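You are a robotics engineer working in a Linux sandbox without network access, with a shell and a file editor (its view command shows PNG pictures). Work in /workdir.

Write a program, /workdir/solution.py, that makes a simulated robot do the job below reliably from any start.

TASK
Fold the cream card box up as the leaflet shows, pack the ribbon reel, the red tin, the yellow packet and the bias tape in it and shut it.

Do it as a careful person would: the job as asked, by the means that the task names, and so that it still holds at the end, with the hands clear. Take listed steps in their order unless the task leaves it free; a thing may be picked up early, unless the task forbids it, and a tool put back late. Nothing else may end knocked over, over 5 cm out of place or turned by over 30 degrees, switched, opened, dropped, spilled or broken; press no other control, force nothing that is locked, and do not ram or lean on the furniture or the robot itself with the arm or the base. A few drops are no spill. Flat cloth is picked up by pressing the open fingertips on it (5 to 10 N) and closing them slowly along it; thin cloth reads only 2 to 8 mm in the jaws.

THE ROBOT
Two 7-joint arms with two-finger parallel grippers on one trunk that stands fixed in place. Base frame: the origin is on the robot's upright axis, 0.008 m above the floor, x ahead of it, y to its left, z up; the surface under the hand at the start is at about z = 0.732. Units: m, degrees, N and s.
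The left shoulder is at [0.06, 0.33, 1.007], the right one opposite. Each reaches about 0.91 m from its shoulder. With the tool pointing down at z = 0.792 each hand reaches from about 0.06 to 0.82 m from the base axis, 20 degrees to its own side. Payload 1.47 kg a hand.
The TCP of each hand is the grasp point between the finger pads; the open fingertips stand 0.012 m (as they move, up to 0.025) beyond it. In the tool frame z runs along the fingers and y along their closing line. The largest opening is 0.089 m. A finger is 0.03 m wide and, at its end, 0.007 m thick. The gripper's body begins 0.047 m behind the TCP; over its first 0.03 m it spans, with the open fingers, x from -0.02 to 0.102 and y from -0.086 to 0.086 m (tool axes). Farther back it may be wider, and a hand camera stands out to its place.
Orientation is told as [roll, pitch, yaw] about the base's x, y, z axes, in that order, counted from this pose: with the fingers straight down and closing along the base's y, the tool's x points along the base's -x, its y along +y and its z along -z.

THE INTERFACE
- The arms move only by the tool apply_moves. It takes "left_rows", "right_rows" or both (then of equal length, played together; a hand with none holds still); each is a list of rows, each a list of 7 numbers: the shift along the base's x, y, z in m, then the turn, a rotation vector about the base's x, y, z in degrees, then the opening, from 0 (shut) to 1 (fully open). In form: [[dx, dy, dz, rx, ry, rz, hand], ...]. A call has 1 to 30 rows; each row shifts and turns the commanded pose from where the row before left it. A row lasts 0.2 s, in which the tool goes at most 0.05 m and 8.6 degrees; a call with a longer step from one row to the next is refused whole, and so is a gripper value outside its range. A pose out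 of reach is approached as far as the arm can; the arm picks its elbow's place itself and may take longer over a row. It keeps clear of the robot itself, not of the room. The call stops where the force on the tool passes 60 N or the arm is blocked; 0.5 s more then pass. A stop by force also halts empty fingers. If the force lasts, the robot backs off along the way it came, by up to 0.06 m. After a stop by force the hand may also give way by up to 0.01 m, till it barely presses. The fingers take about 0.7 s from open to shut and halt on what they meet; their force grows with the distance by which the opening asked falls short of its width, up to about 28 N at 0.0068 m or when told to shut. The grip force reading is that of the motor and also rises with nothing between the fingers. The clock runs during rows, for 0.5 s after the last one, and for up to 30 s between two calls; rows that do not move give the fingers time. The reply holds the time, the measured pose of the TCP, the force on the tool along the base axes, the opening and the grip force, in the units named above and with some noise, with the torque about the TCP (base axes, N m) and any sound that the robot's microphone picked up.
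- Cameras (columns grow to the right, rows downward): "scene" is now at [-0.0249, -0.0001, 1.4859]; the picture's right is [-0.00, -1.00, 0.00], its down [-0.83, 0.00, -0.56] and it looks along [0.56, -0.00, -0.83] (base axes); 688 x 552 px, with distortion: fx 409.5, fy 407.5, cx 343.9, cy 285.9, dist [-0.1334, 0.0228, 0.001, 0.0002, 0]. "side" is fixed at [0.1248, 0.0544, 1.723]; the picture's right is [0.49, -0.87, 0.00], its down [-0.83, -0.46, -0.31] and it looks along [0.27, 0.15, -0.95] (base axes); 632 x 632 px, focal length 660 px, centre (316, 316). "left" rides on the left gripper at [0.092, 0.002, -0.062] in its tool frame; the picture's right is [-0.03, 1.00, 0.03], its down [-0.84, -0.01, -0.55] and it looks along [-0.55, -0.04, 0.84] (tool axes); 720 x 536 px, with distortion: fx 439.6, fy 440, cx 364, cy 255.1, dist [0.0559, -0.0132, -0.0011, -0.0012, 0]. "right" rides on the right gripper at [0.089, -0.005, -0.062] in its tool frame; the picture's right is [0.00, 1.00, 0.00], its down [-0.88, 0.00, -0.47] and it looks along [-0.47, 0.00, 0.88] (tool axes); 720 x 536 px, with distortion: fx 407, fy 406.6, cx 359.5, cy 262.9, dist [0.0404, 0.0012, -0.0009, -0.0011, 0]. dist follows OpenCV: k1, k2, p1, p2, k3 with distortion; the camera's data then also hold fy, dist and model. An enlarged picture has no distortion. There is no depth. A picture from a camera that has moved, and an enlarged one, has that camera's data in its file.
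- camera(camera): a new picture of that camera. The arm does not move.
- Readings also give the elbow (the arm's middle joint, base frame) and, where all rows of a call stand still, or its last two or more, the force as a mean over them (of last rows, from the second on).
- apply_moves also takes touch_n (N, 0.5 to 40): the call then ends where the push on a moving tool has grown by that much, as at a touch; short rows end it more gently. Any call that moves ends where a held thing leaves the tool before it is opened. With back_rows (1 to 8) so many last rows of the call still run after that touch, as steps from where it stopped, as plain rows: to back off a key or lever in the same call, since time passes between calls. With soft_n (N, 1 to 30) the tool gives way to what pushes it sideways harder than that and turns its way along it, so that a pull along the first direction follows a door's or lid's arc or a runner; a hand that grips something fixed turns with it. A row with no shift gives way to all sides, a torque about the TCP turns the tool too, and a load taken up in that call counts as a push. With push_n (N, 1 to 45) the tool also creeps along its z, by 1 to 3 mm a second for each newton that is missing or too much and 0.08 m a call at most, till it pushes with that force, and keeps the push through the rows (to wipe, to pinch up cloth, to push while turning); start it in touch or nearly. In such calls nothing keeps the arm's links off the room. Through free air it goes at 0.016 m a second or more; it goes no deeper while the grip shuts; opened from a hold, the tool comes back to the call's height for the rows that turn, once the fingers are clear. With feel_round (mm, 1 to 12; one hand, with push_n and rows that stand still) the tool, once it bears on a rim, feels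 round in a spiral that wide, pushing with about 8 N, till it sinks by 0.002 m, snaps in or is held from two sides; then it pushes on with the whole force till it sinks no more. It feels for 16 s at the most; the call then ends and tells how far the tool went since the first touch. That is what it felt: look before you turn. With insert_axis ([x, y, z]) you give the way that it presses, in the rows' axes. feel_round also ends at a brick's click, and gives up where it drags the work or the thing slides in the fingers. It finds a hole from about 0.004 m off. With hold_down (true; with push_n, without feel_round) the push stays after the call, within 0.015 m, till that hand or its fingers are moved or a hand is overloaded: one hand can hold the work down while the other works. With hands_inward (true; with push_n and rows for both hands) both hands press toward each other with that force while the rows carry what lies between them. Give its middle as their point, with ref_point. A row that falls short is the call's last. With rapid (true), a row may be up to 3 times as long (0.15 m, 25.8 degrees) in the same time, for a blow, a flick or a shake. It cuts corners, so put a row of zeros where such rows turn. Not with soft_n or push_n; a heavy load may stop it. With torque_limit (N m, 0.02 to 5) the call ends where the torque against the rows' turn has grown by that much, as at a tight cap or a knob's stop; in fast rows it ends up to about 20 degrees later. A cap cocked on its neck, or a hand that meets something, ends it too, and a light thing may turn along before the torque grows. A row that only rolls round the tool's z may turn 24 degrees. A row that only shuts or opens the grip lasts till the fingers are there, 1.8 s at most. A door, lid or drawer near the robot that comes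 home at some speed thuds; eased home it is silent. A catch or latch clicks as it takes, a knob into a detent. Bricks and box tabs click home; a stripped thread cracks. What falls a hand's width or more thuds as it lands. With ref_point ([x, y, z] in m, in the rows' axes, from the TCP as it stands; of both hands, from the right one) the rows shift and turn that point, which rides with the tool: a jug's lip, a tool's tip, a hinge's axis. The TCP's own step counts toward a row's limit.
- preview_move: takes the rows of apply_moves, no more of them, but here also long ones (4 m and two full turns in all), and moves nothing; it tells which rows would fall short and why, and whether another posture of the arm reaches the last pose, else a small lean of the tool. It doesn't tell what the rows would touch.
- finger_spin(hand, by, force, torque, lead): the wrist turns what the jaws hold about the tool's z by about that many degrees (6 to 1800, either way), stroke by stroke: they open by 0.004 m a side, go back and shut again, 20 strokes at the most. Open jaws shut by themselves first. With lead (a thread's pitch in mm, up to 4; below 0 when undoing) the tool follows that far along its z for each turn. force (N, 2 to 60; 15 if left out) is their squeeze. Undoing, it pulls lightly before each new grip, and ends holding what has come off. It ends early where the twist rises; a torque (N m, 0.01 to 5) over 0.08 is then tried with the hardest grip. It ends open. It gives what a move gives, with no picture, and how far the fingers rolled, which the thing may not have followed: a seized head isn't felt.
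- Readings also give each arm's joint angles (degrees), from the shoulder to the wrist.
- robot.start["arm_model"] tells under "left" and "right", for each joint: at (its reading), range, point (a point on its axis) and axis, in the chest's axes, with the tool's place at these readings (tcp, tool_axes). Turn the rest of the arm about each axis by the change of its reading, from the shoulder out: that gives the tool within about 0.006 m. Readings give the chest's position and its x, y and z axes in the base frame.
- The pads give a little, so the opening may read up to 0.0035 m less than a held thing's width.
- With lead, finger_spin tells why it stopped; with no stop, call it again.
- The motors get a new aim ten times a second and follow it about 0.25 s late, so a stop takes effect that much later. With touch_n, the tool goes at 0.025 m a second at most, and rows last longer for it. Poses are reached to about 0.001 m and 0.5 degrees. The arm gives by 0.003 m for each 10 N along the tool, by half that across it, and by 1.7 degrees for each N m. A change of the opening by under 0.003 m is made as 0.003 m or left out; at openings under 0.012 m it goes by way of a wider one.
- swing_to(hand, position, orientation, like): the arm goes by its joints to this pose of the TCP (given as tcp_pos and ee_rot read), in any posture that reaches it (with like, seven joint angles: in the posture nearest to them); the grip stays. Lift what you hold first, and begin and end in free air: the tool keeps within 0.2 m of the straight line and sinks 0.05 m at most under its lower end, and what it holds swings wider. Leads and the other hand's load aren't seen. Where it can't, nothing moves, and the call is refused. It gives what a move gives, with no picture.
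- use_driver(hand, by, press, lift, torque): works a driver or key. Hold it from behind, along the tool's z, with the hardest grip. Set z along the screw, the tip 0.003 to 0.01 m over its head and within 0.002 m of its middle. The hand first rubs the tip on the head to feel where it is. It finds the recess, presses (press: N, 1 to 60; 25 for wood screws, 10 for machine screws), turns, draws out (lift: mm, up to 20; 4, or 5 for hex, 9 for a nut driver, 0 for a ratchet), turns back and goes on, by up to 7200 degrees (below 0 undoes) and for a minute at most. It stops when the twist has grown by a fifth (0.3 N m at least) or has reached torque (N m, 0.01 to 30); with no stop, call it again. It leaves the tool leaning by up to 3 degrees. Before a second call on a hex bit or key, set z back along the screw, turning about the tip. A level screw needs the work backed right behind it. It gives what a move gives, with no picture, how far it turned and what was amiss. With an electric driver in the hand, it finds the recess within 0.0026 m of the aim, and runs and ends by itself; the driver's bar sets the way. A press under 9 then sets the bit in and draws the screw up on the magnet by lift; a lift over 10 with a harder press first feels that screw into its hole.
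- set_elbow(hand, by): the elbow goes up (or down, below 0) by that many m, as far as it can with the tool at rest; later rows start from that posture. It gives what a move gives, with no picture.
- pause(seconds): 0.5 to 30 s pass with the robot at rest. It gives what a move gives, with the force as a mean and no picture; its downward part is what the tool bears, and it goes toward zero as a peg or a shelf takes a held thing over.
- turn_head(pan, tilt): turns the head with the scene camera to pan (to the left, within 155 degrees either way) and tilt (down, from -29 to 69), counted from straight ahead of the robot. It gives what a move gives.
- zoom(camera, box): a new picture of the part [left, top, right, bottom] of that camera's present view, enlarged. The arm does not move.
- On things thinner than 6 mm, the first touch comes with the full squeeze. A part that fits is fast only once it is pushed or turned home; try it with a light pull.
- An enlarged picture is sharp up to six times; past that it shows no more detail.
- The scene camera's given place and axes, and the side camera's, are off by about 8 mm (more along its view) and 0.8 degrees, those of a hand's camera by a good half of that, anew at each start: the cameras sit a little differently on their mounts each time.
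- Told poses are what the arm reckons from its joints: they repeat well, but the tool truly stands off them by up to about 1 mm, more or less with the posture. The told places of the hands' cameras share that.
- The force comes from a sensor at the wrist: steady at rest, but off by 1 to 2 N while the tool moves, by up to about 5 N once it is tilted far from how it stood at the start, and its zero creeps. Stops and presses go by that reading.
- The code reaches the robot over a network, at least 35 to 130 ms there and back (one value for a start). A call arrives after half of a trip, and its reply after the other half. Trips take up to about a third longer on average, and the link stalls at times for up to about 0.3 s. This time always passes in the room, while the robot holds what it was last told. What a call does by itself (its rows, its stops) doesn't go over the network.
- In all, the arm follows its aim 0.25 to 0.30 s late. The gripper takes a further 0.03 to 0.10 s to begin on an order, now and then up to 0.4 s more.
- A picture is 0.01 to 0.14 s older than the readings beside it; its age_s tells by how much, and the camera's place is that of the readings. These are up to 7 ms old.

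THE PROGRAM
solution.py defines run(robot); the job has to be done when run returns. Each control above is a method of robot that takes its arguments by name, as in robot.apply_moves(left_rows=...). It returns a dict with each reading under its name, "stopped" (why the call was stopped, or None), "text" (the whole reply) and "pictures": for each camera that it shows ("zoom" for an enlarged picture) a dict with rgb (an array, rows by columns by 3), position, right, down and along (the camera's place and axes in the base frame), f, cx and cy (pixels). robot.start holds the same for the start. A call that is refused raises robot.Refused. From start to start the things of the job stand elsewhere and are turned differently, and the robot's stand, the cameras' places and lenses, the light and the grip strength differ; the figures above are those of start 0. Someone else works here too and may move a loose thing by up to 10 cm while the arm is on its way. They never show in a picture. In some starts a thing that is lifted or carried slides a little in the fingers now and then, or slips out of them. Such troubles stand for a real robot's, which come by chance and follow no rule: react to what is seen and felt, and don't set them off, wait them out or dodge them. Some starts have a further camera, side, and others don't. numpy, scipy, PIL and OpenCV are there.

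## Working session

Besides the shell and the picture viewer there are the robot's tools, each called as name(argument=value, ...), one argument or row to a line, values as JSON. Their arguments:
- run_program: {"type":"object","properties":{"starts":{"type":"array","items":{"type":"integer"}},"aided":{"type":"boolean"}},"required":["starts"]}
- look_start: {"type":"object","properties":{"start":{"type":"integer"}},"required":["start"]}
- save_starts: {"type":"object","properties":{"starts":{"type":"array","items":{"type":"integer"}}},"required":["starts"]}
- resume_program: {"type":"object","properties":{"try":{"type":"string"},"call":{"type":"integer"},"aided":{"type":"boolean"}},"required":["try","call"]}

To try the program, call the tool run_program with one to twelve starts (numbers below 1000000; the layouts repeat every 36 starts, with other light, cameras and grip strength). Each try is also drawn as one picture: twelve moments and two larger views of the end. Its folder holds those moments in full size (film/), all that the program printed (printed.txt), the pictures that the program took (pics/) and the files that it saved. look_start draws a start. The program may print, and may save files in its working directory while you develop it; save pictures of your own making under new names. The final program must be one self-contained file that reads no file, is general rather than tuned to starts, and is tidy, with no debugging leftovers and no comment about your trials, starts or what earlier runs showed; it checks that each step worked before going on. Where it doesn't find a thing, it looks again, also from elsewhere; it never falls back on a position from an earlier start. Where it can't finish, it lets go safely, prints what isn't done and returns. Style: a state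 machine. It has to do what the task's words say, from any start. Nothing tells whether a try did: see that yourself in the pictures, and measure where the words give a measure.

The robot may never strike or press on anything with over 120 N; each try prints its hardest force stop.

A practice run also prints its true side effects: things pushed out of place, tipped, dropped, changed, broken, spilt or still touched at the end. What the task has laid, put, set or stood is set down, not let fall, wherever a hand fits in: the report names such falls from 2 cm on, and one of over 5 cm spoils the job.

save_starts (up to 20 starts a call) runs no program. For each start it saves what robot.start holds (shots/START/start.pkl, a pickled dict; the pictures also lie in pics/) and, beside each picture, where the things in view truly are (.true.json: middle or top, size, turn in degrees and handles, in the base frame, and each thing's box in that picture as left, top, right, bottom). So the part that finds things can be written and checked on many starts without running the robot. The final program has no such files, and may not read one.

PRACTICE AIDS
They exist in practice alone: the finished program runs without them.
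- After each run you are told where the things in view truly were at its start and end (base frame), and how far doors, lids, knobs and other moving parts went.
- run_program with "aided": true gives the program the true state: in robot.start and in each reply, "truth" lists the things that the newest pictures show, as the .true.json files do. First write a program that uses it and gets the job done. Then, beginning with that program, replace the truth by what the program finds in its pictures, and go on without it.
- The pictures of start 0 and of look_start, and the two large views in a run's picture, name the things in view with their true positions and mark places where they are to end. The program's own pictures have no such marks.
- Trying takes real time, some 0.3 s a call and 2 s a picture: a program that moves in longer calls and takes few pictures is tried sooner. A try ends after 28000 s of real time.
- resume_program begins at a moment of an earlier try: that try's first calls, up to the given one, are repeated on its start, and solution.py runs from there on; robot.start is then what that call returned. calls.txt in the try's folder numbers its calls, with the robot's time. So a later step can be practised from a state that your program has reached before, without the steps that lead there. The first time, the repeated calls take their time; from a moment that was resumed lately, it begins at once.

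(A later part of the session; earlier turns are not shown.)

View /workdir/m.png

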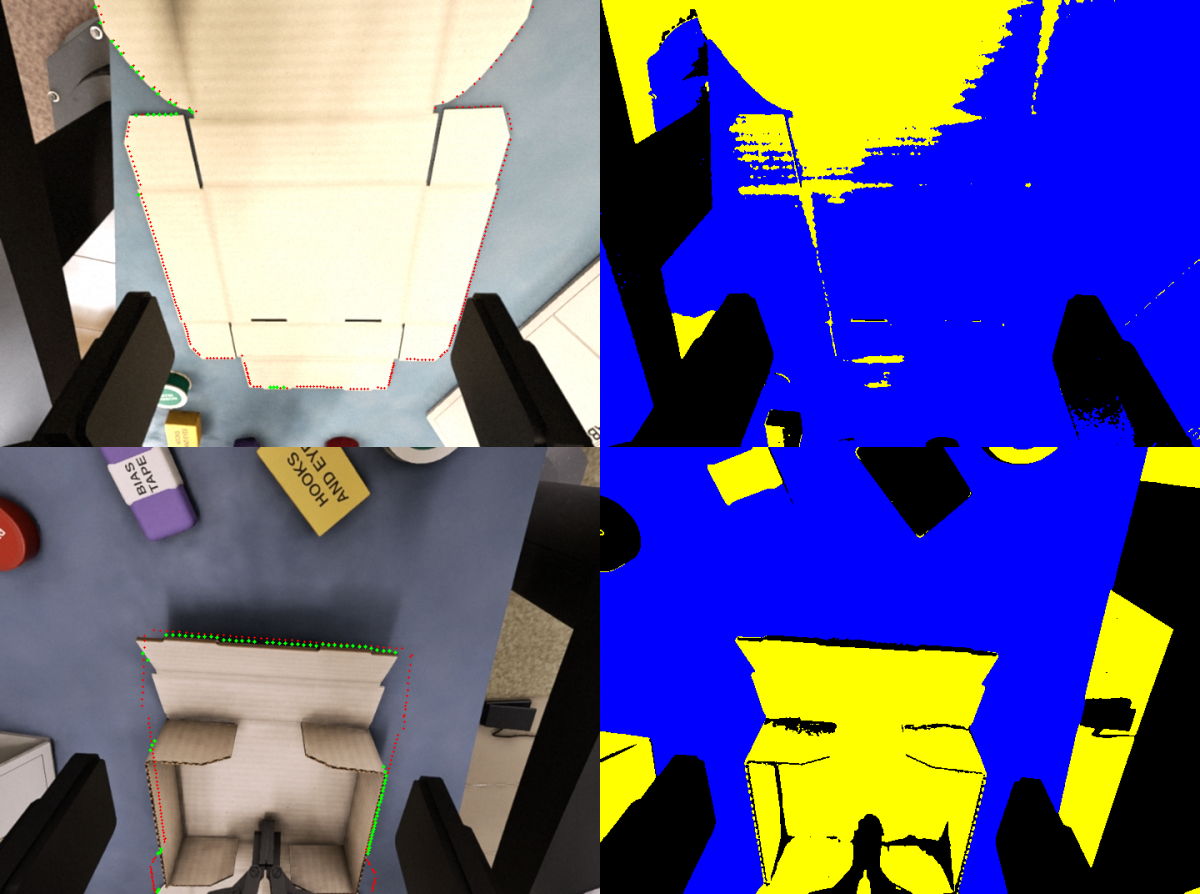

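```bash
cd /workdir && wc -l src/*.py && cat src/a_model.py src/b_vision.py
```

```text
  142 src/a_model.py
  310 src/b_vision.py
  219 src/c_arms.py
  107 src/d_plan.py
  145 src/e_eyes.py
  589 src/f_job.py
 1512 total
"""Fold the cream card box, pack the four notions in it and shut it.

Units are mm, degrees and N.  Places on the box are given in its own frame: the
origin lies on the table under the middle of its floor, v points to the lid, u
to the far side wall and w up.  The job itself is the state machine in Job.
"""
import contextlib
import itertools
import re
from collections import Counter, namedtuple
from enum import Enum

import cv2
import numpy as np
from scipy import ndimage
from scipy.optimize import least_squares
from scipy.spatial.transform import Rotation

LEFT, RIGHT, SCENE = "left", "right", "scene"
HANDS = (LEFT, RIGHT)
OTHER = {LEFT: RIGHT, RIGHT: LEFT}
UP = np.array([0.0, 0.0, 1.0])


class Setback(Exception):
    """A step did not work and may be tried again."""


# ---------------------------------------------------------------- geometry

def cos(angle):
    return np.cos(np.radians(angle))


def sin(angle):
    return np.sin(np.radians(angle))


def wrap(angle, period=360):
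    return (angle + period / 2) % period - period / 2


def heading(angle):
    return np.array([cos(angle), sin(angle), 0.0])


def bearing(vector):
    return np.degrees(np.arctan2(vector[..., 1], vector[..., 0]))


def span(vector):
    """Level length of one or many vectors."""
    return np.hypot(vector[..., 0], vector[..., 1])


def at_most(vector, length):
    return vector * length / max(np.linalg.norm(vector), length)


def turn(axis, angle):
    return Rotation.from_rotvec(np.radians(angle) * np.asarray(axis, float)).as_matrix()


class Frame(namedtuple("Frame", "x y z yaw")):
    """A level frame, told in the robot's base frame."""

    def vector(self, local):
        return np.asarray(local, float) @ turn(UP, self.yaw).T

    def point(self, local):
        return self.vector(local) + self[:3]

    def local(self, point):
        return (np.asarray(point, float) - self[:3]) @ turn(UP, self.yaw)

    def nudged(self, step):
        """Moved by a step along x, along y and round, the last in mm at 115 mm from the origin."""
        return Frame(self.x + step[0], self.y + step[1], self.z, self.yaw + step[2] / 2)

    def toward(self, other, share):
        return Frame(*(np.array(self) + share * (np.array(other) - self)))


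# ---------------------------------------------------------------- the blank

CARD = 3.0
FAR, NEAR = 1, -1
BACK, FRONT = 1, -1

Panel = namedtuple("Panel", "parent hinge outward outline")


def cut_blank():
    """The panels of the flat blank, each hinged to its parent."""
    def across(parent, hinge, *half):
        outline = list(half) + [(-u, v) for u, v in reversed(half)]
        return Panel(parent, (0, hinge), 90 * np.sign(hinge), outline)

    panels = {
        "floor": across(None, 0, (86.5, -81.5), (86.5, 81.6)),
        "front": across("floor", -81.5, (87.9, -81.5), (87.9, -134.7)),
        "rim": across("front", -134.7, (83.6, -134.7), (83.3, -141.4)),
        "inner": across("rim", -141.4, (83.3, -141.4), (80.8, -192.2), (65, -192.2),
                        (61.5, -195.4), (33.5, -195.4), (30, -192.2)),
        "back": across("floor", 81.6, (86.5, 81.6), (86.5, 134.5)),
        "lid": across("back", 134.5, (82.2, 134.5), (82.2, 287.7)),
        "flap": across("lid", 287.7, (77.4, 287.7), (65.2, 332.7)),
    }
    side = np.array([(86.5, -78.2), (139.7, -78.2), (139.7, 78.2), (86.5, 78.2)])
    ear = np.array([(90.4, 78.2), (137.7, 78.2), (137.7, 118.3), (128.3, 138.1), (90.4, 138.1)])
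    wing = np.array([(82.2, 141.4), (91.5, 143.3), (101.5, 150.3), (110, 159.8), (119, 174),
                     (127.2, 190.7), (127.2, 263.2), (82.2, 281.3)])
    for su in (FAR, NEAR):
        panels["side", su] = Panel("floor", (86.5 * su, 0), 90 - 90 * su, side * (su, 1))
        panels["wing", su] = Panel("lid", (82.2 * su, 0), 90 - 90 * su, wing * (su, 1))
        for sv in (BACK, FRONT):
            panels["ear", su, sv] = Panel(("side", su), (0, 78.2 * sv), 90 * sv, ear * (su, sv))
    return panels


PANELS = cut_blank()


def folded_outline(name, folds):
    """A panel's mid-plane outline in the box frame, given the angles of the creases."""
    points = np.array([(u, v, CARD / 2) for u, v in PANELS[name].outline])
    while name is not None:
        panel = PANELS[name]
        hinge = np.array([*panel.hinge, CARD / 2])
        crease = turn(heading(panel.outward - 90), folds.get(name, 0))
        points = hinge + (points - hinge) @ crease.T
        name = panel.parent
    return points


def along_outline(outline):
    """Points every 4 mm along an outline, clear of its corners, and its direction at each."""
    samples = []
    for corner, edge in zip(outline, np.roll(outline, -1, 0) - outline):
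        length = np.linalg.norm(edge)
        samples += [(corner + edge * along / length, edge / length) for along in np.arange(4, length - 3, 4)]
    return np.swapaxes(samples, 0, 1)


# ---------------------------------------------------------------- vision

TABLE_Z = 732.0
REEL, TIN, PACKET, TAPE = "ribbon reel", "red tin", "yellow packet", "bias tape"
ROUND = (REEL, TIN)
USUAL_SIZE = {REEL: (51, 51), TIN: (45, 45), PACKET: (57, 37), TAPE: (69, 34)}
PRINT_GAP = {REEL: 4, TIN: 12, PACKET: 12, TAPE: 40}
ITEM_HEIGHT = 18.0
REEL_LABEL = 0.75


class Item(namedtuple("Item", "name centre length width yaw")):
    @property
    def whole(self):
        """Whether the size seen is that of the whole item."""
        return np.allclose((self.length, self.width), USUAL_SIZE[self.name], rtol=0.2)

    def distance(self, points):
        local = abs(Frame(*self.centre, self.yaw).local(points))
        if self.name in ROUND:
            return span(local) - self.length / 2
        return np.maximum(local[..., 0] - self.length / 2, local[..., 1] - self.width / 2)


class Grid:
    """A level raster: rows run along the base's x, columns along its y."""

    def __init__(self, centre, radius, cell):
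        self.corner, self.cell = np.asarray(centre[:2], float) - radius, cell
        self.shape = (int(2 * radius / cell) + 1,) * 2
        self.xy = self.corner + cell * np.moveaxis(np.indices(self.shape), 0, -1)

    def points(self, z):
        return np.dstack([self.xy, np.full(self.shape, z)])

    def fill(self, polygons):
        mask = np.zeros(self.shape, np.uint8)
        for polygon in polygons:
            cells = (polygon[:, :2] - self.corner) / self.cell
            cv2.fillPoly(mask, [np.round(cells[:, ::-1]).astype(np.int32)], 1)
        return mask > 0

    def hull(self, mask):
        return cv2.convexHull(self.xy[mask].astype(np.float32))[:, 0]

    def distance(self, mask):
        """Distance from the marked cells, negative inside them."""
        if not mask.any():
            return np.full(self.shape, 1000.0)
        return self.cell * (ndimage.distance_transform_edt(~mask) - ndimage.distance_transform_edt(mask))

    def read(self, values, points):
        cells = (np.asarray(points)[..., :2] - self.corner) / self.cell
        return ndimage.map_coordinates(values, np.moveaxis(cells, -1, 0), order=1, mode="nearest")


WORKSPACE = Grid((650, 50), 750, 5)


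class Camera:
    """What is learnt about one camera: its mounting error and how it renders colours."""

    def __init__(self, slack):
        self.slack = slack * np.array([8, 8, 8, 0.8, 0.8, 0.8])
        self.mount = np.zeros(6)
        self.white = None
        self.table_blue = None


class View:
    """A picture that can be read at points of the base frame."""

    def __init__(self, camera, picture):
        self.camera, self.picture = camera, picture
        self.rgb = cv2.GaussianBlur(picture["rgb"].astype(np.float32), (0, 0), 0.8) + 10
        self.axes = np.array([picture["right"], picture["down"], picture["along"]], float)
        if camera.white is None:
            self.learn_colours()

    @property
    def eye(self):
        return 1000 * np.asarray(self.picture["position"]) + self.camera.mount[:3] @ self.axes

    def project(self, points):
        picture = self.picture
        rays = (points - self.eye) @ (turn(self.camera.mount[3:], 1) @ self.axes).T
        x, y = np.moveaxis(rays[..., :2] / np.maximum(rays[..., 2:], 1), -1, 0)
        if picture.get("dist") is not None:
            k1, k2, p1, p2, k3 = picture["dist"]
            x, y = np.clip(x, -3, 3), np.clip(y, -3, 3)
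            r2 = np.minimum(x * x + y * y, 2)
            k = 1 + k1 * r2 + k2 * r2 ** 2 + k3 * r2 ** 3
            x, y = (x * k + 2 * p1 * x * y + p2 * (r2 + 2 * x * x),
                    y * k + 2 * p2 * x * y + p1 * (r2 + 2 * y * y))
        return np.stack([picture["f"] * x + picture["cx"],
                         picture.get("fy", picture["f"]) * y + picture["cy"]], -1)

    def shows(self, centre, radius):
        pixels = self.project(np.array([centre + radius * heading(a) for a in range(0, 360, 30)]))
        return (pixels > 0).all() and (pixels < self.rgb.shape[1::-1]).all()

    def colours(self, pixels):
        """Colours at a 2-D array of pixels; almost black outside the picture."""
        return cv2.remap(self.rgb, np.clip(pixels, -9, 9999).astype(np.float32), None,
                         cv2.INTER_LINEAR, borderValue=(1, 1, 1))

    def learn_colours(self):
        """In front of the robot the brightest thing is card, and the bluest the table."""
        rgb = self.colours(self.project(Grid((560, 120), 260, 5).points(TABLE_Z))).reshape(-1, 3)
        rgb = rgb[rgb.max(1) > 50]
        if len(rgb) < 200:
            raise Setback("the table is not in view")
        blue = np.log(rgb[:, 2] / rgb[:, 0])
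        white = np.median(rgb[rgb[:, 0] >= np.percentile(rgb[:, 0], 80)], axis=0)
        self.camera.white = white
        self.camera.table_blue = np.percentile(blue, 90) - np.log(white[2] / white[0])

    def tints(self, pixels):
        """Brightness, and red and blue against green, all relative to the card."""
        rgb = self.colours(pixels) / self.camera.white
        return rgb.mean(-1), np.log(rgb[..., 0] / rgb[..., 1]), np.log(rgb[..., 2] / rgb[..., 1])

    def card_and_table(self, pixels):
        light, red, blue = self.tints(pixels)
        table = (blue - red > 0.45 * self.camera.table_blue) & (light > 0.13)
        return ~table & (light > 0.4) & (blue - red > -0.3) & (abs(red) < 0.2), table

    def likeness(self, name, pixels):
        """How strongly an item's colour shows; card and table score about nought."""
        light, red, blue = self.tints(pixels)
        return (light > 0.12) * np.clip({
            REEL: -red - np.maximum(blue, 0.3 * red),
            TIN: red - 0.5 * abs(blue),
            PACKET: -blue - abs(red),
            TAPE: np.minimum(2 * red + blue, 3 * (blue - red)),
        }[name], 0, 0.9)

    def faces(self, box, folds):
        """The panels' outlines in the box frame, each on its face toward the camera."""
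        eye, faces = box.local(self.eye), []
        for name in PANELS:
            points = folded_outline(name, folds)
            normal = np.cross(points, np.roll(points, -1, 0)).sum(0)
            normal *= np.sign(normal @ (eye - points[0])) / np.linalg.norm(normal)
            faces.append(points + normal * CARD / 2)
        return faces

    def silhouette(self, box, folds):
        """Points of the box that lie on its silhouette, and the outward normals in the picture."""
        faces = self.faces(box, folds)
        mask = np.zeros(self.rgb.shape[:2], np.uint8)
        for face in faces:
            cv2.fillPoly(mask, [np.round(self.project(box.point(face))).astype(np.int32)], 1)
        points, tangents = np.concatenate([along_outline(face) for face in faces], axis=1)
        mask = cv2.morphologyEx(mask, cv2.MORPH_CLOSE, np.ones((9, 9), np.uint8))
        pixels = self.project(box.point(points))
        normals = (self.project(box.point(points + tangents)) - pixels) @ [[0, 1], [-1, 0]]
        normals /= np.linalg.norm(normals, axis=1, keepdims=True) + 1e-9
        before, after = (ndimage.map_coordinates(mask, (pixels + k * normals).T[::-1], order=0, cval=9)
                         .astype(int) for k in (-3, 3))
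        keep = before + after == 1
        return points[keep], (normals * (before - after)[:, None])[keep]

    def match(self, box, folds, reach):
        """Pair silhouette points with the nearest end of the card within reach pixels.

        Raised panels may be shaded, so only their hue tells them from the table.
        Flat ones are bright, but may overhang it.
        """
        points, normals = self.silhouette(box, folds)
        if not len(points):
            return Match(self, points, normals, normals, 0.0)
        pixels = self.project(box.point(points))
        steps = np.arange(-reach - 8.0, reach + 9.0)
        lines = pixels[:, None] + steps[:, None] * normals[:, None]
        card, table = self.card_and_table(lines)
        light, red, blue = self.tints(lines)
        flat = points[:, 2:] <= CARD
        hue = np.clip((red - blue) / self.camera.table_blue, -1, 0)
        drop = -np.gradient(0.2 * hue + flat * light, axis=1)
        ends = np.where(flat, np.roll(card, 3, 1) & np.roll(~card, -7, 1),
                        np.roll(~table, 3, 1) & np.roll(table, -3, 1))
        edge = (drop > 0.02) & (drop == ndimage.maximum_filter1d(drop, 9, axis=1)) & ends & (abs(steps) <= reach)
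        rows = np.flatnonzero(edge.any(1))
        best = np.where(edge, abs(steps), np.inf).argmin(1)[rows]
        a, b, c = (drop[rows, best + k] for k in (-1, 0, 1))
        offset = steps[best] + 0.5 * (a - c) / (a - 2 * b + c - 1e-6)
        found = pixels[rows] + offset[:, None] * normals[rows]
        return Match(self, points[rows], normals[rows], found, len(rows) / len(points))


class Match(namedtuple("Match", "view points normals found share")):
    def misfit(self, box):
        """Misfit in pixels; high points count less, as the creases' angles are inexact."""
        miss = ((self.view.project(box.point(self.points)) - self.found) * self.normals).sum(1)
        return miss / (1 + self.points[:, 2] / 25)


def search_box(view, guess, folds, distance, angle):
    """Rough place of the box, within a distance and an angle of the guess."""
    field, patch = Grid(guess, 380 + distance, 5), Grid(guess, 380, 5)
    card, table = view.card_and_table(view.project(field.points(guess.z)))
    seen = card.astype(np.float32) - table
    eye, results = view.eye, []
    outlines = [folded_outline(name, folds) for name in PANELS]
    for yaw in guess.yaw + np.arange(-angle, angle + 1, 3):
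        rays = [guess._replace(yaw=yaw).point(outline) - eye for outline in outlines]
        inside = patch.fill([eye + ray * (guess.z - eye[2]) / ray[:, 2:] for ray in rays]).astype(np.float32)
        template = 3 * inside - 2 * cv2.dilate(inside, np.ones((9, 9), np.uint8))
        _, score, _, (column, row) = cv2.minMaxLoc(cv2.matchTemplate(seen, template, cv2.TM_CCORR))
        results.append((score, Frame(*(field.xy[row, column] + 380), guess.z, yaw)))
    return max(results)[1]


Sighting = namedtuple("Sighting", "box match doubt")


def fit_box(view, box, folds):
    """Refine the box's place by its silhouette; the doubt is in mm."""
    def misfit(step):
        return np.concatenate([match.misfit(box.nudged(step)), step / 50])

    for reach in (24, 12, 6, 4):
        match = view.match(box, folds, reach)
        if not match.share:
            return Sighting(box, match, np.inf)
        result = least_squares(misfit, np.zeros(3), loss="cauchy", f_scale=reach / 4)
        box = box.nudged(result.x)
    return Sighting(box, match, 3 / (np.linalg.svd(result.jac, compute_uv=False)[-1] + 1e-6))


def sight_box(view, guess, folds, distance, angle):
    """The better of two fits: where the box is thought to be, and where a search puts it."""
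    starts = guess, search_box(view, guess, folds, distance, angle)
    return max((fit_box(view, start, folds) for start in starts), key=lambda fit: len(fit.match.points))


def measure_fold(view, box, folds, name):
    """A raised panel's angle, by the flutes in its cut top edge; nought if they do not show."""
    flutes = np.sqrt(abs(cv2.cornerMinEigenVal(np.log(view.rgb[..., 0]), 5)))
    angles, scores = np.arange(30, 126), []
    for angle in angles:
        points, _ = along_outline(folded_outline(name, {**folds, name: angle}))
        pixels = view.project(box.point(points[points[:, 2] > 0.9 * points[:, 2].max()]))
        scores.append(np.percentile(ndimage.map_coordinates(flutes, pixels.T[::-1], order=1), 35))
    scores = ndimage.gaussian_filter1d(scores, 1)
    measure_fold.score = max(scores)*10; measure_fold.med = np.median(scores)*10
    return angles[scores.argmax()] if scores.max() > 0.03 else 0


def calibrate(matches, box):
    """Solve for the flat blank's place and the cameras' mounting errors together."""
    cameras = list(dict.fromkeys(match.view.camera for match in matches))

    def misfit(values):
        for camera, mount in zip(cameras, values[3:].reshape(-1, 6)):
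            camera.mount = mount * camera.slack
        return np.concatenate([match.misfit(box.nudged(values)) / 3 for match in matches]
                              + [values[:3] / 100, values[3:]])

    result = least_squares(misfit, np.zeros(3 + 6 * len(cameras)))
    return box.nudged(result.x), 3 * np.sqrt(np.mean(misfit(result.x) ** 2))


def find_item(view, name, z, grid, allowed):
    """The footprint of an item that rests at height z, found by its colour, or None."""
    score = view.likeness(name, view.project(grid.points(z + ITEM_HEIGHT))) * allowed
    smooth = ndimage.gaussian_filter(score, 5 / grid.cell)
    peak = np.unravel_index(smooth.argmax(), smooth.shape)
    mask = ndimage.binary_opening(score > np.clip(0.4 * smooth[peak], 0.15, 0.35))
    labels, _ = ndimage.label(grid.distance(mask) <= PRINT_GAP[name] / 2)
    mask &= labels == labels[peak]
    if smooth[peak] < 0.16 or not 150 < mask.sum() * grid.cell ** 2 < 6000:
        return None
    shape, eye = grid.hull(mask), view.eye
    if name in ROUND:
        # Only the far and lateral edges are those of the top: the near one may be the side's.
        sight = Frame(*eye[:2], z, bearing(shape.mean(0) - eye[:2]))
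        along, across, _ = sight.local(np.c_[shape, np.full(len(shape), z)]).T
        centre = sight.point((along.max() - np.ptp(across) / 2, across.min() + np.ptp(across) / 2, 0))
        diameter = (np.ptp(across) + grid.cell) / (REEL_LABEL if name == REEL else 1)
        return Item(name, centre, diameter, diameter, 0)
    foot = eye[:2] + (shape - eye[:2]) * (eye[2] - z - 2) / (eye[2] - z - ITEM_HEIGHT)
    area, shape = cv2.intersectConvexConvex(shape, foot.astype(np.float32))
    if area <= 0:
        return None
    centre, size, yaw = cv2.minAreaRect(shape)
    width, length = np.sort(size) + grid.cell
    return Item(name, np.array([*centre, z]), length, width, yaw + 90 * (size[1] > size[0]))


def map_table(view, box):
    """For each cell of the workspace, how far it lies inside the free part of the table top."""
    pixels = view.project(WORKSPACE.points(box.z))
    card, table = view.card_and_table(pixels)
    light, red, blue = view.tints(pixels)
    from_blank = WORKSPACE.distance(WORKSPACE.fill([box.point(folded_outline(name, {})) for name in PANELS]))
    beside = table & (from_blank > 10) & (from_blank < 40)
    if not beside.any():
        raise Setback("no table shows round the blank")
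    table &= np.hypot(red - np.median(red[beside]), blue - np.median(blue[beside])) < 0.13
    table &= light < 1.5 * np.median(light[beside])
    labels, _ = ndimage.label(ndimage.binary_opening(table | (from_blank < 10), iterations=2))
    top = WORKSPACE.fill([WORKSPACE.hull((labels == labels.flat[from_blank.argmin()]) & table)])
    leaflet = ndimage.binary_closing(card & (from_blank > 12), iterations=2)
    leaflet = ndimage.binary_propagation(ndimage.binary_erosion(leaflet, iterations=9),
                                         mask=ndimage.binary_opening(leaflet, iterations=2))
    return WORKSPACE.distance(~top | leaflet)
```

```bash
cd /workdir && cat src/c_arms.py src/d_plan.py
```

```text
# ---------------------------------------------------------------- the arms

OPEN, SHUT = 88.9, 0.0
UPRIGHT = np.zeros(3)
SHOULDER = {LEFT: np.array([60.0, 330.0, 1007.0]), RIGHT: np.array([60.0, -330.0, 1007.0])}
JOINT_GIVE = np.array([1.3, 0.85, 0.7, 1.15, 2.5, 2.15, 2.0]) * 1e-6
TOOL_GIVE = 0.135
MAX_OFFSET = 35
MAX_ROWS = 30


def tip_length(opening):
    """How far the fingertips stand beyond the TCP; the fingers swing on links."""
    return np.sqrt(55 ** 2 - (opening / 2 - 9) ** 2) - 30


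def wrist_twist(hand, position, facing):
    """How far the hand is turned from facing away from its shoulder."""
    return wrap(facing - bearing(position - SHOULDER[hand]))


def within_reach(hand, position, reach):
    """The position, drawn toward the shoulder if it is too far off."""
    arm = (position - SHOULDER[hand]) * (1, 1, 0)
    return position - arm * max(0, 1 - reach / span(arm))


class Pose(namedtuple("Pose", "position facing lean opening")):
    """A TCP pose.  The hand's camera is on the side that it faces; lean is a
    level vector, in degrees, toward which the wrist leans over the fingers."""

    @classmethod
    def from_readings(cls, readings, hand):
        axes = Rotation.from_euler("xyz", readings[hand + "_ee_rot"], degrees=True).as_matrix()
        lean = heading(bearing(axes[:, 2])) * np.degrees(np.arctan2(span(axes[:, 2]), axes[2, 2]))
        facing = bearing(-axes[:, 0] @ turn(np.cross(UP, lean), 1))
        return cls(1000 * np.array(readings[hand + "_tcp_pos"]), facing, lean,
                   1000 * readings[hand + "_width"])

    @property
    def axes(self):
        return turn(np.cross(UP, self.lean), 1) @ turn(UP, self.facing) @ np.diag([1, -1, -1])

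    def shifted(self, shift):
        return self._replace(position=self.position + shift)

    def no_lower_than(self, z):
        return self.shifted(UP * max(0, z - self.position[2]))


class Tip(namedtuple("Tip", "frame facing opening lean aside", defaults=(SHUT, UPRIGHT, 0.0))):
    """A spot level with the fingertips, aside along the closing line, guided in some frame."""

    def at(self, point, **changes):
        tip = self._replace(**changes)
        pose = Pose(tip.frame.point(point), tip.frame.yaw + tip.facing,
                    tip.frame.vector(tip.lean), tip.opening)
        return pose.shifted(-pose.axes @ (0, tip.aside, tip_length(tip.opening)))

    def where(self, pose):
        return self.frame.local(pose.position + pose.axes @ (0, self.aside, tip_length(self.opening)))


class Arms:
    """Moves the hands along lists of poses and keeps track of what was last commanded."""

    def __init__(self, robot):
        self.robot, self.start = robot, robot.start
        self.readings = dict(robot.start)
        self.aim = {hand: self.pose(hand) for hand in HANDS}
        self.carrying = False
        self.clicks = 0

    def call(self, control, **arguments):
        try:
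            reply = getattr(self.robot, control)(**arguments)
        except self.robot.Refused as refusal:
            raise Setback(f"{control} was refused: {refusal}") from refusal
        self.readings.update(reply)
        for hand in HANDS:
            if hand + "_mean force" in reply:
                self.readings[hand + "_force"] = reply[hand + "_mean force"]
        self.clicks += str(reply.get("heard")).count("click")
        return reply

    def pose(self, hand):
        return Pose.from_readings(self.readings, hand)

    def force(self, hand):
        return np.array(self.readings[hand + "_force"])

    def grip(self, hand):
        return self.readings[hand + "_grasp_force"]

    def compliance(self, hand):
        """How far the hand gives way to a force, in mm/N, in the arm's present posture."""
        model = self.start["arm_model"][hand]
        turns = np.subtract(self.readings[hand + "_joint angles"], model["at"])
        frame, origin, joints = np.array(self.start["chest axes"]).T, np.zeros(3), []
        for axis, point, angle in zip(model["axis"], 1000 * np.array(model["point"]), turns):
            pivot = origin + frame @ point
            joints.append((frame @ axis, pivot))
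            frame = frame @ turn(axis, angle)
            origin = pivot - frame @ point
        tcp = origin + frame @ model["tcp"] * 1000
        jacobian = np.array([np.cross(axis, tcp - pivot) for axis, pivot in joints])
        along = self.pose(hand).axes[:, 2]
        return (jacobian.T * JOINT_GIVE) @ jacobian + TOOL_GIVE * (np.eye(3) + np.outer(along, along))

    def against(self, hand, pose, force):
        """What to command so that the hand stands at the pose while that force acts on it."""
        return pose.shifted(-self.compliance(hand) @ force)

    def bear(self, hand, force):
        """Correct the aim of a hand that presses on something, till it feels that force."""
        for _ in range(5):
            missing = force - self.force(hand)
            if np.linalg.norm(missing) < 2.5:
                return
            goal = self.against(hand, self.aim[hand], at_most(missing, 20))
            offset = goal.position - self.pose(hand).position
            goal = goal.shifted(at_most(offset, MAX_OFFSET) - offset)
            if np.linalg.norm(goal.position - self.aim[hand].position) < 0.3:
                return
            self.move(hand, [goal], pace=5, settle=2)

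    def resync(self, hand):
        self.aim[hand] = self.pose(hand)._replace(opening=self.aim[hand].opening)

    def track(self, hand, path, pace, swivel):
        """One pose for each row; turns go the way round that the wrist allows."""
        poses = [self.aim[hand]]
        for goal in path:
            start = poses[-1]
            shift, tilt = goal.position - start.position, goal.lean - start.lean
            spin = wrap(goal.facing - start.facing)
            if abs(spin) > 30:
                twist = (wrist_twist(hand, goal.position, goal.facing)
                         - wrist_twist(hand, start.position, start.facing))
                spin = twist + wrap(spin - twist)
            rows = max(np.linalg.norm(shift) / pace, np.hypot(spin, span(tilt)) / swivel)
            for share in np.linspace(0, 1, max(1, int(np.ceil(rows - 1e-6))) + 1)[1:]:
                poses.append(Pose(start.position + share * shift, start.facing + share * spin,
                                  start.lean + share * tilt, goal.opening))
        return poses[1:]

    def rows(self, hand, poses):
        return [[*((b.position - a.position) / 1000).tolist(),
                 *Rotation.from_matrix(b.axes @ a.axes.T).as_rotvec(degrees=True).tolist(),
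                 float(np.clip(b.opening / OPEN, 0, 1))]
                for a, b in zip([self.aim[hand]] + poses, poses)]

    def move_both(self, paths, pace=40, swivel=8, settle=0, **options):
        """Play the hands' paths together, then stand for some rows.  True if a touch ended it."""
        tracks = {hand: self.track(hand, path, pace, swivel) for hand, path in paths.items()}
        count = max(map(len, tracks.values())) + settle
        tracks = {hand: track + track[-1:] * (count - len(track)) for hand, track in tracks.items()}
        rows = {hand + "_rows": self.rows(hand, track[:MAX_ROWS]) for hand, track in tracks.items()}
        reply = self.call("apply_moves", **rows, **options)
        stop = re.search(r"stopped in row (\d+)", reply["text"])
        played = min(count, int(stop[1]) if stop else MAX_ROWS)
        self.aim.update({hand: track[played - 1] for hand, track in tracks.items()})
        if reply["stopped"]:
            if self.take_stop(reply, list(paths)):
                return True
            played = min(played, count - 1)
        elif "out of reach" in reply["text"]:
            self.take_shortfall(paths)
        rest = {hand: track[played:] for hand, track in tracks.items()}
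        return played < count and self.move_both(rest, pace, swivel, **options)

    def move(self, hand, path, **options):
        return self.move_both({hand: path}, **options)

    def take_stop(self, reply, moving):
        """A stop resets the commanded poses, and so also ends the other hand's press."""
        slack = {hand: [self.aim[hand]] for hand in HANDS if hand not in moving and self.lag(hand) > 8}
        if slack:
            self.call("pause", seconds=0.5)
            slack = {hand: path for hand, path in slack.items() if self.force(hand)[2] < 12}
        for hand in moving + list(slack):
            self.resync(hand)
        touched = "as much as was asked" in reply["text"]
        if not touched and (self.carrying or "held thing left" not in reply["text"]):
            raise Setback(f"the move was stopped: {reply['stopped']}")
        if slack:
            self.move_both(slack, pace=5)
        return touched

    def take_shortfall(self, moving):
        short = [hand for hand in moving if self.lag(hand) > 15]
        for hand in moving:
            self.resync(hand)
        if short:
            raise Setback(f"the {short[0]} hand could not get there")

    def lag(self, hand):
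        return np.linalg.norm(self.pose(hand).position - self.aim[hand].position)

    def rise(self, hand, z):
        self.move(hand, [self.aim[hand].no_lower_than(z)])

    def travel(self, hand, goal, z):
        """Go up to height z, across, and down to a goal in free air."""
        above = goal.no_lower_than(z)
        self.move(hand, [self.aim[hand].no_lower_than(z)] * 2 + [above], settle=1)
        if self.lag(hand) > 1.5:
            self.resync(hand)
        if np.linalg.norm(goal.position - self.aim[hand].position) > 0.1:
            self.move(hand, [goal], pace=20)

    def stand_aside(self, hand):
        """Swing the hand beside its shoulder, out of the head's view and with the elbow up."""
        side = np.sign(SHOULDER[hand][1])
        self.call("swing_to", hand=hand, position=[0.28, 0.47 * side, 1.02],
                  orientation=[0, 0, -90 * side], like=[-33, -44, 0, 145, 0, 79, 57])
        self.resync(hand)


# ---------------------------------------------------------------- planning the table

# Zones are lists of rectangles in the box frame: half width in u, least and greatest v.
# reaches: a hand, a point that it works at, its facing there, its greatest distance from the shoulder.
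# supports: a point, and how far inside the free table top it has to lie.
# brink: a point that is pried at, on the table or beyond it, but not at its very edge.
Stage = namedtuple("Stage", "card work reaches supports brink")
TRAY_STAGE = Stage(
    card=[(143, -142, 158), (100, -212, 0), (130, 0, 335)],
    work=[(165, -160, 160), (100, -205, 0), (35, -228, 0)],
    reaches=[(RIGHT, (86, -48), -90, 690), (RIGHT, (0, -30), -90, 640), (RIGHT, (-86, -48), -90, 690),
             (LEFT, (130, 40), 90, 690), (LEFT, (0, 45), 90, 640), (LEFT, (-100, 38), 90, 690)],
    supports=[((0, -60), 85), ((0, 60), 85), ((0, -138), 50), ((0, 200), 20),
              ((165, -160), 15), ((165, 0), 15), ((165, 160), 15), ((130, 280), 15), ((65, 335), 10)],
    brink=(-143, 38))
LID_STAGE = Stage(
    card=[(95, -110, 135), (130, 135, 335)],
    work=[(155, 200, 280), (35, 0, 355)],
    reaches=[(RIGHT, (0, 168), -90, 650), (LEFT, (90, 238), 90, 690), (LEFT, (-90, 238), 90, 690),
             (LEFT, (0, 380), 0, 690), (LEFT, (0, 0), 0, 690)],
    supports=[((0, -60), 85), ((0, 60), 85), ((0, 168), 60), ((0, 280), 30),
              ((100, -90), 20), ((155, 140), 15), ((155, 280), 15), ((65, 355), 10)],
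    brink=(-130, 238))
MAX_TWIST = 158
MIN_REACH, UPRIGHT_REACH = 270, 670


def outside(zone, place, points):
    """How far points lie outside a zone; place is x, y, z and yaw, each a number or an array."""
    x, y, _, yaw = place
    dx, dy = points[..., 0] - x, points[..., 1] - y
    u, v = dx * cos(yaw) + dy * sin(yaw), dy * cos(yaw) - dx * sin(yaw)
    return np.min([np.hypot(np.maximum(abs(u) - half, 0), v - np.clip(v, low, high))
                   for half, low, high in zone], axis=0)


def clearance(stage, box, place, points):
    """How clear points stay of sliding the box to a place and of working on it there."""
    way = [[a + share * (b - a) for a, b in zip(box, place)] for share in np.linspace(0, 1, 6)]
    return np.min([outside(stage.work, place, points)]
                  + [outside(stage.card, step, points) for step in way], axis=0)


def choose_place(stage, box, room, items):
    """Where the box should lie for a stage: in reach, on the table, with little to clear away."""
    grid = np.mgrid[330:700:10, -150:300:10, -45:46:5].reshape(3, -1)
    x, y, yaw = np.c_[(box.x, box.y, box.yaw), grid]

    def spot(u, v):
        return np.stack([x + u * cos(yaw) - v * sin(yaw), y + u * sin(yaw) + v * cos(yaw), 0 * x], -1)

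    fault = sum(np.maximum(margin - WORKSPACE.read(room, spot(*point)), 0)
                for point, margin in stage.supports)
    fault += np.maximum(20 - abs(WORKSPACE.read(room, spot(*stage.brink))), 0)
    for hand, point, facing, reach in stage.reaches:
        distance = span(spot(*point) - SHOULDER[hand])
        fault += abs(distance - np.clip(distance, MIN_REACH, reach))
        fault += 5 * np.maximum(abs(wrist_twist(hand, spot(*point), yaw + facing)) - MAX_TWIST, 0)
    slide = np.hypot(x - box.x, y - box.y) + 2 * abs(yaw - box.yaw)
    cost = 10 * fault + 0.3 * slide + 40 * (slide > 0) + abs(yaw - 5)
    for item in items:
        cost += 40 * (clearance(stage, box, (x, y, box.z, yaw), item.centre) < item.length / 2 + 8)
    best = cost.argmin()
    return Frame(x[best], y[best], box.z, yaw[best])


def choose_parking(item, others, room, clear):
    """A free spot on the table for an item; clear tells each cell's distance from the box's way."""
    cells = WORKSPACE.points(item.centre[2])
    distance = span(cells - SHOULDER[RIGHT])
    fault = np.maximum(item.length / 2 + 25 - clear, 0) + 3 * np.maximum(60 - room, 0)
    fault += abs(distance - np.clip(distance, MIN_REACH, UPRIGHT_REACH - 20))
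    for other in others:
        fault += np.maximum((item.length + other.length) / 2 + 35 - span(cells - other.centre), 0)
    cost = 20 * fault + span(cells - item.centre)
    return cells[np.unravel_index(cost.argmin(), cost.shape)]


Grasp = namedtuple("Grasp", "facing pitch width opening")


def choose_grasp(item, others, room, walls):
    """How to take an item so that the fingers have space; walls gives the distance from the box."""
    if item.name in ROUND:
        options = [(facing, item.width) for facing in range(0, 360, 15)]
    else:
        options = [(item.yaw + quarter, item.length if quarter % 180 else item.width)
                   for quarter in range(0, 360, 90)]
    excess = max(0, span(item.centre - SHOULDER[RIGHT]) - UPRIGHT_REACH)
    ranked = []
    for facing, width in options:
        twist = wrist_twist(RIGHT, item.centre, facing)
        pitch = -min(35, excess / 3.5 / cos(twist)) if abs(twist) < 60 and excess > 15 else 0
        short = max(0, excess - 15 + 3.5 * pitch * cos(twist))
        hand = Frame(*item.centre, facing)
        for gap in (12, 8, 5):
            opening = min(OPEN, width + 2 * gap)
            fingers = hand.point([(x, side * (opening / 2 + y), 0)
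                                  for x in (-15, 0, 15) for y in (0, 13) for side in (1, -1)])
            space = min([walls(fingers).min()] + [other.distance(fingers).min() for other in others])
            cost = (30 * max(0, 5 - space) + 10 * short + 10 * max(0, abs(twist) - MAX_TWIST)
                    + 2 * max(0, -25 - WORKSPACE.read(room, hand.point([(110, 0, 0)]))[0])
                    + 3 * (width - opening) + 100 * (width > item.width) + 0.1 * abs(twist + 90))
            ranked.append((cost, Grasp(facing, pitch, width, opening)))
    return min(ranked)[1]
```

```bash
cd /workdir && cat src/e_eyes.py
```

```text
# ---------------------------------------------------------------- keeping track of things

CLEAR_HEIGHT = 130
FACING = {LEFT: 90, RIGHT: -90}
HEAD_POSES = ((0, 56), (20, 52), (-20, 52), (0, 42))


class Bench:
    """What is known of the table, the box and the items, and the looks that keep it true."""

    def __init__(self, arms):
        self.arms = arms
        self.cameras, self.folds, self.items = {}, {}, {}
        self.box = Frame(520, 100, TABLE_Z, 0)
        self.room = None
        self.head_poses = itertools.cycle(HEAD_POSES)

    def view(self, camera):
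        return View(self.cameras[camera], self.arms.call("camera", camera=camera)["pictures"][camera])

    def close_up(self, scene, v, radius):
        """An enlarged picture of the box from the head."""
        pixels = scene.project(self.box.point([(0, v, 0) + radius * heading(a) for a in range(0, 360, 30)]))
        corners = np.clip([pixels.min(0), pixels.max(0)], 0, scene.rgb.shape[1::-1])
        reply = self.arms.call("zoom", camera=SCENE, box=corners.astype(int).ravel().tolist())
        return View(scene.camera, reply["pictures"]["zoom"])

    def turn_head(self):
        pan, tilt = next(self.head_poses)
        self.arms.call("turn_head", pan=pan, tilt=tilt)

    def view_from(self, hand, position, facing):
        facing += np.clip(twist := wrist_twist(hand, position, facing), -MAX_TWIST, MAX_TWIST) - twist
        pose = Pose(within_reach(hand, position, UPRIGHT_REACH), facing, UPRIGHT, OPEN)
        self.arms.travel(hand, pose, self.box.z + CLEAR_HEIGHT)
        return self.view(hand)

    def view_over(self, hand, v):
        return self.view_from(hand, self.box.point((0, v, 190)), self.box.yaw + FACING[hand])

    def overview(self):
        for hand in HANDS:
            self.arms.stand_aside(hand)
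        return self.view(SCENE)

    def survey(self):
        """Find the flat blank, feel its height, calibrate the cameras on it and map the table."""
        self.cameras = {SCENE: Camera(1), LEFT: Camera(0.6), RIGHT: Camera(0.6)}
        scene = self.overview()
        self.box = search_box(scene, Frame(520, 100, TABLE_Z, 0), {}, 350, 180)
        if fit_box(scene, self.box, {}).match.share < 0.3:
            raise Setback("the blank is not in view")
        views = [self.close_up(scene, 60, 330)]
        self.box = self.box._replace(z=self.feel_height())
        for hand, v, facing in ((RIGHT, -150, -90), (LEFT, 150, -70), (LEFT, 130, 90)):
            views.append(self.view_from(hand, self.box.point((-30, v, 210)), self.box.yaw + facing))
        matches = [sight_box(view, self.box, {}, 45, 3).match for view in views]
        for reach in (8, 5, 3, 3):
            self.box, misfit = calibrate([match for match in matches if match.share > 0.3], self.box)
            matches = [view.match(self.box, {}, reach) for view in views]
        if misfit > 1.5 or sum(match.share > 0.3 for match in matches) < 3:
            raise Setback("the views of the blank disagree")
        self.room = map_table(scene, self.box)
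        self.spot_items(scene, SLOTS)

    def feel_height(self):
        tip = Tip(self.box, FACING[LEFT])
        self.arms.travel(LEFT, tip.at((-30, 50, 35)), self.box.z + CLEAR_HEIGHT)
        if not self.arms.move(LEFT, [tip.at((-30, 50, -25))], pace=3, touch_n=3):
            raise Setback("the finger did not meet the blank")
        height = self.box.z + tip.where(self.arms.pose(LEFT))[2] - CARD
        self.arms.rise(LEFT, height + CLEAR_HEIGHT)
        self.arms.stand_aside(LEFT)
        return height

    def spot_items(self, scene, names):
        """Rough places of items from the head, which is turned if one does not show."""
        grid = Grid((550, 0), 500, 2)
        on_table = WORKSPACE.read(self.room, grid.xy) > -5
        for _ in HEAD_POSES:
            found = {name: find_item(scene, name, self.box.z, grid, on_table) for name in names}
            for name, item in found.items():
                if item:
                    self.items[name] = item._replace(length=USUAL_SIZE[name][0], width=USUAL_SIZE[name][1])
            names = [name for name, item in found.items() if not item]
            if not names:
                return
            self.turn_head()
            scene = self.view(SCENE)
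        raise Setback("cannot see the " + " or the ".join(names))

    def locate(self, hand, v):
        """Find the box exactly, from a hand that stands over its middle line."""
        for _ in range(3):
            view = self.view_over(hand, v)
            box, match, doubt = sight_box(view, self.box, self.folds, 110, 21)
            if match.share < 0.2 or doubt > 3:
                break
            shift, self.box = span(np.subtract(box, self.box)), box
            if shift < 20:
                return view
        raise Setback("the box is not where it was")

    def check_fold(self, name, least, hand, v):
        """See that a panel which was folded square has stayed up."""
        self.folds[name] = 89
        view = self.locate(hand, v)
        self.folds[name] = measure_fold(view, self.box, self.folds, name)
        if self.folds[name] < least:
            raise Setback(f"the {name[0]} sprang back")

    def find_again(self):
        """Look for the box from the head, with both hands out of the way."""
        scene = self.overview()
        box, match, _ = sight_box(scene, self.box, self.folds, 200, 60)
        if match.share > 0.2:
            self.box = box

    def in_box(self, item):
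        return outside([(85, -80, 80)], self.box, item.centre) == 0

    def measure_items(self, view):
        """Update the items that show whole near where they were; give their names."""
        seen = []
        for name, known in self.items.items():
            grid = Grid(known.centre, 150, 1)
            item = find_item(view, name, self.box.z + CARD * self.in_box(known), grid,
                             WORKSPACE.read(self.room, grid.xy) > -5)
            if item and item.whole and view.shows(item.centre + UP * ITEM_HEIGHT, item.length / 2 + 4):
                self.items[name] = item
                seen.append(name)
        return seen

    def others(self, name):
        return [item for item in self.items.values() if item.name != name]

    def from_walls(self, points):
        """Level distance of points from the parts of the box that stand up."""
        if "front" not in self.folds:
            return np.full(len(points), 100.0)
        local = self.box.local(points)
        tray = abs(np.maximum(abs(local[:, 0]) - 86, abs(local[:, 1]) - 78)) - 4
        return np.minimum(tray, outside([(88, 140, 320)], self.box, points))
```

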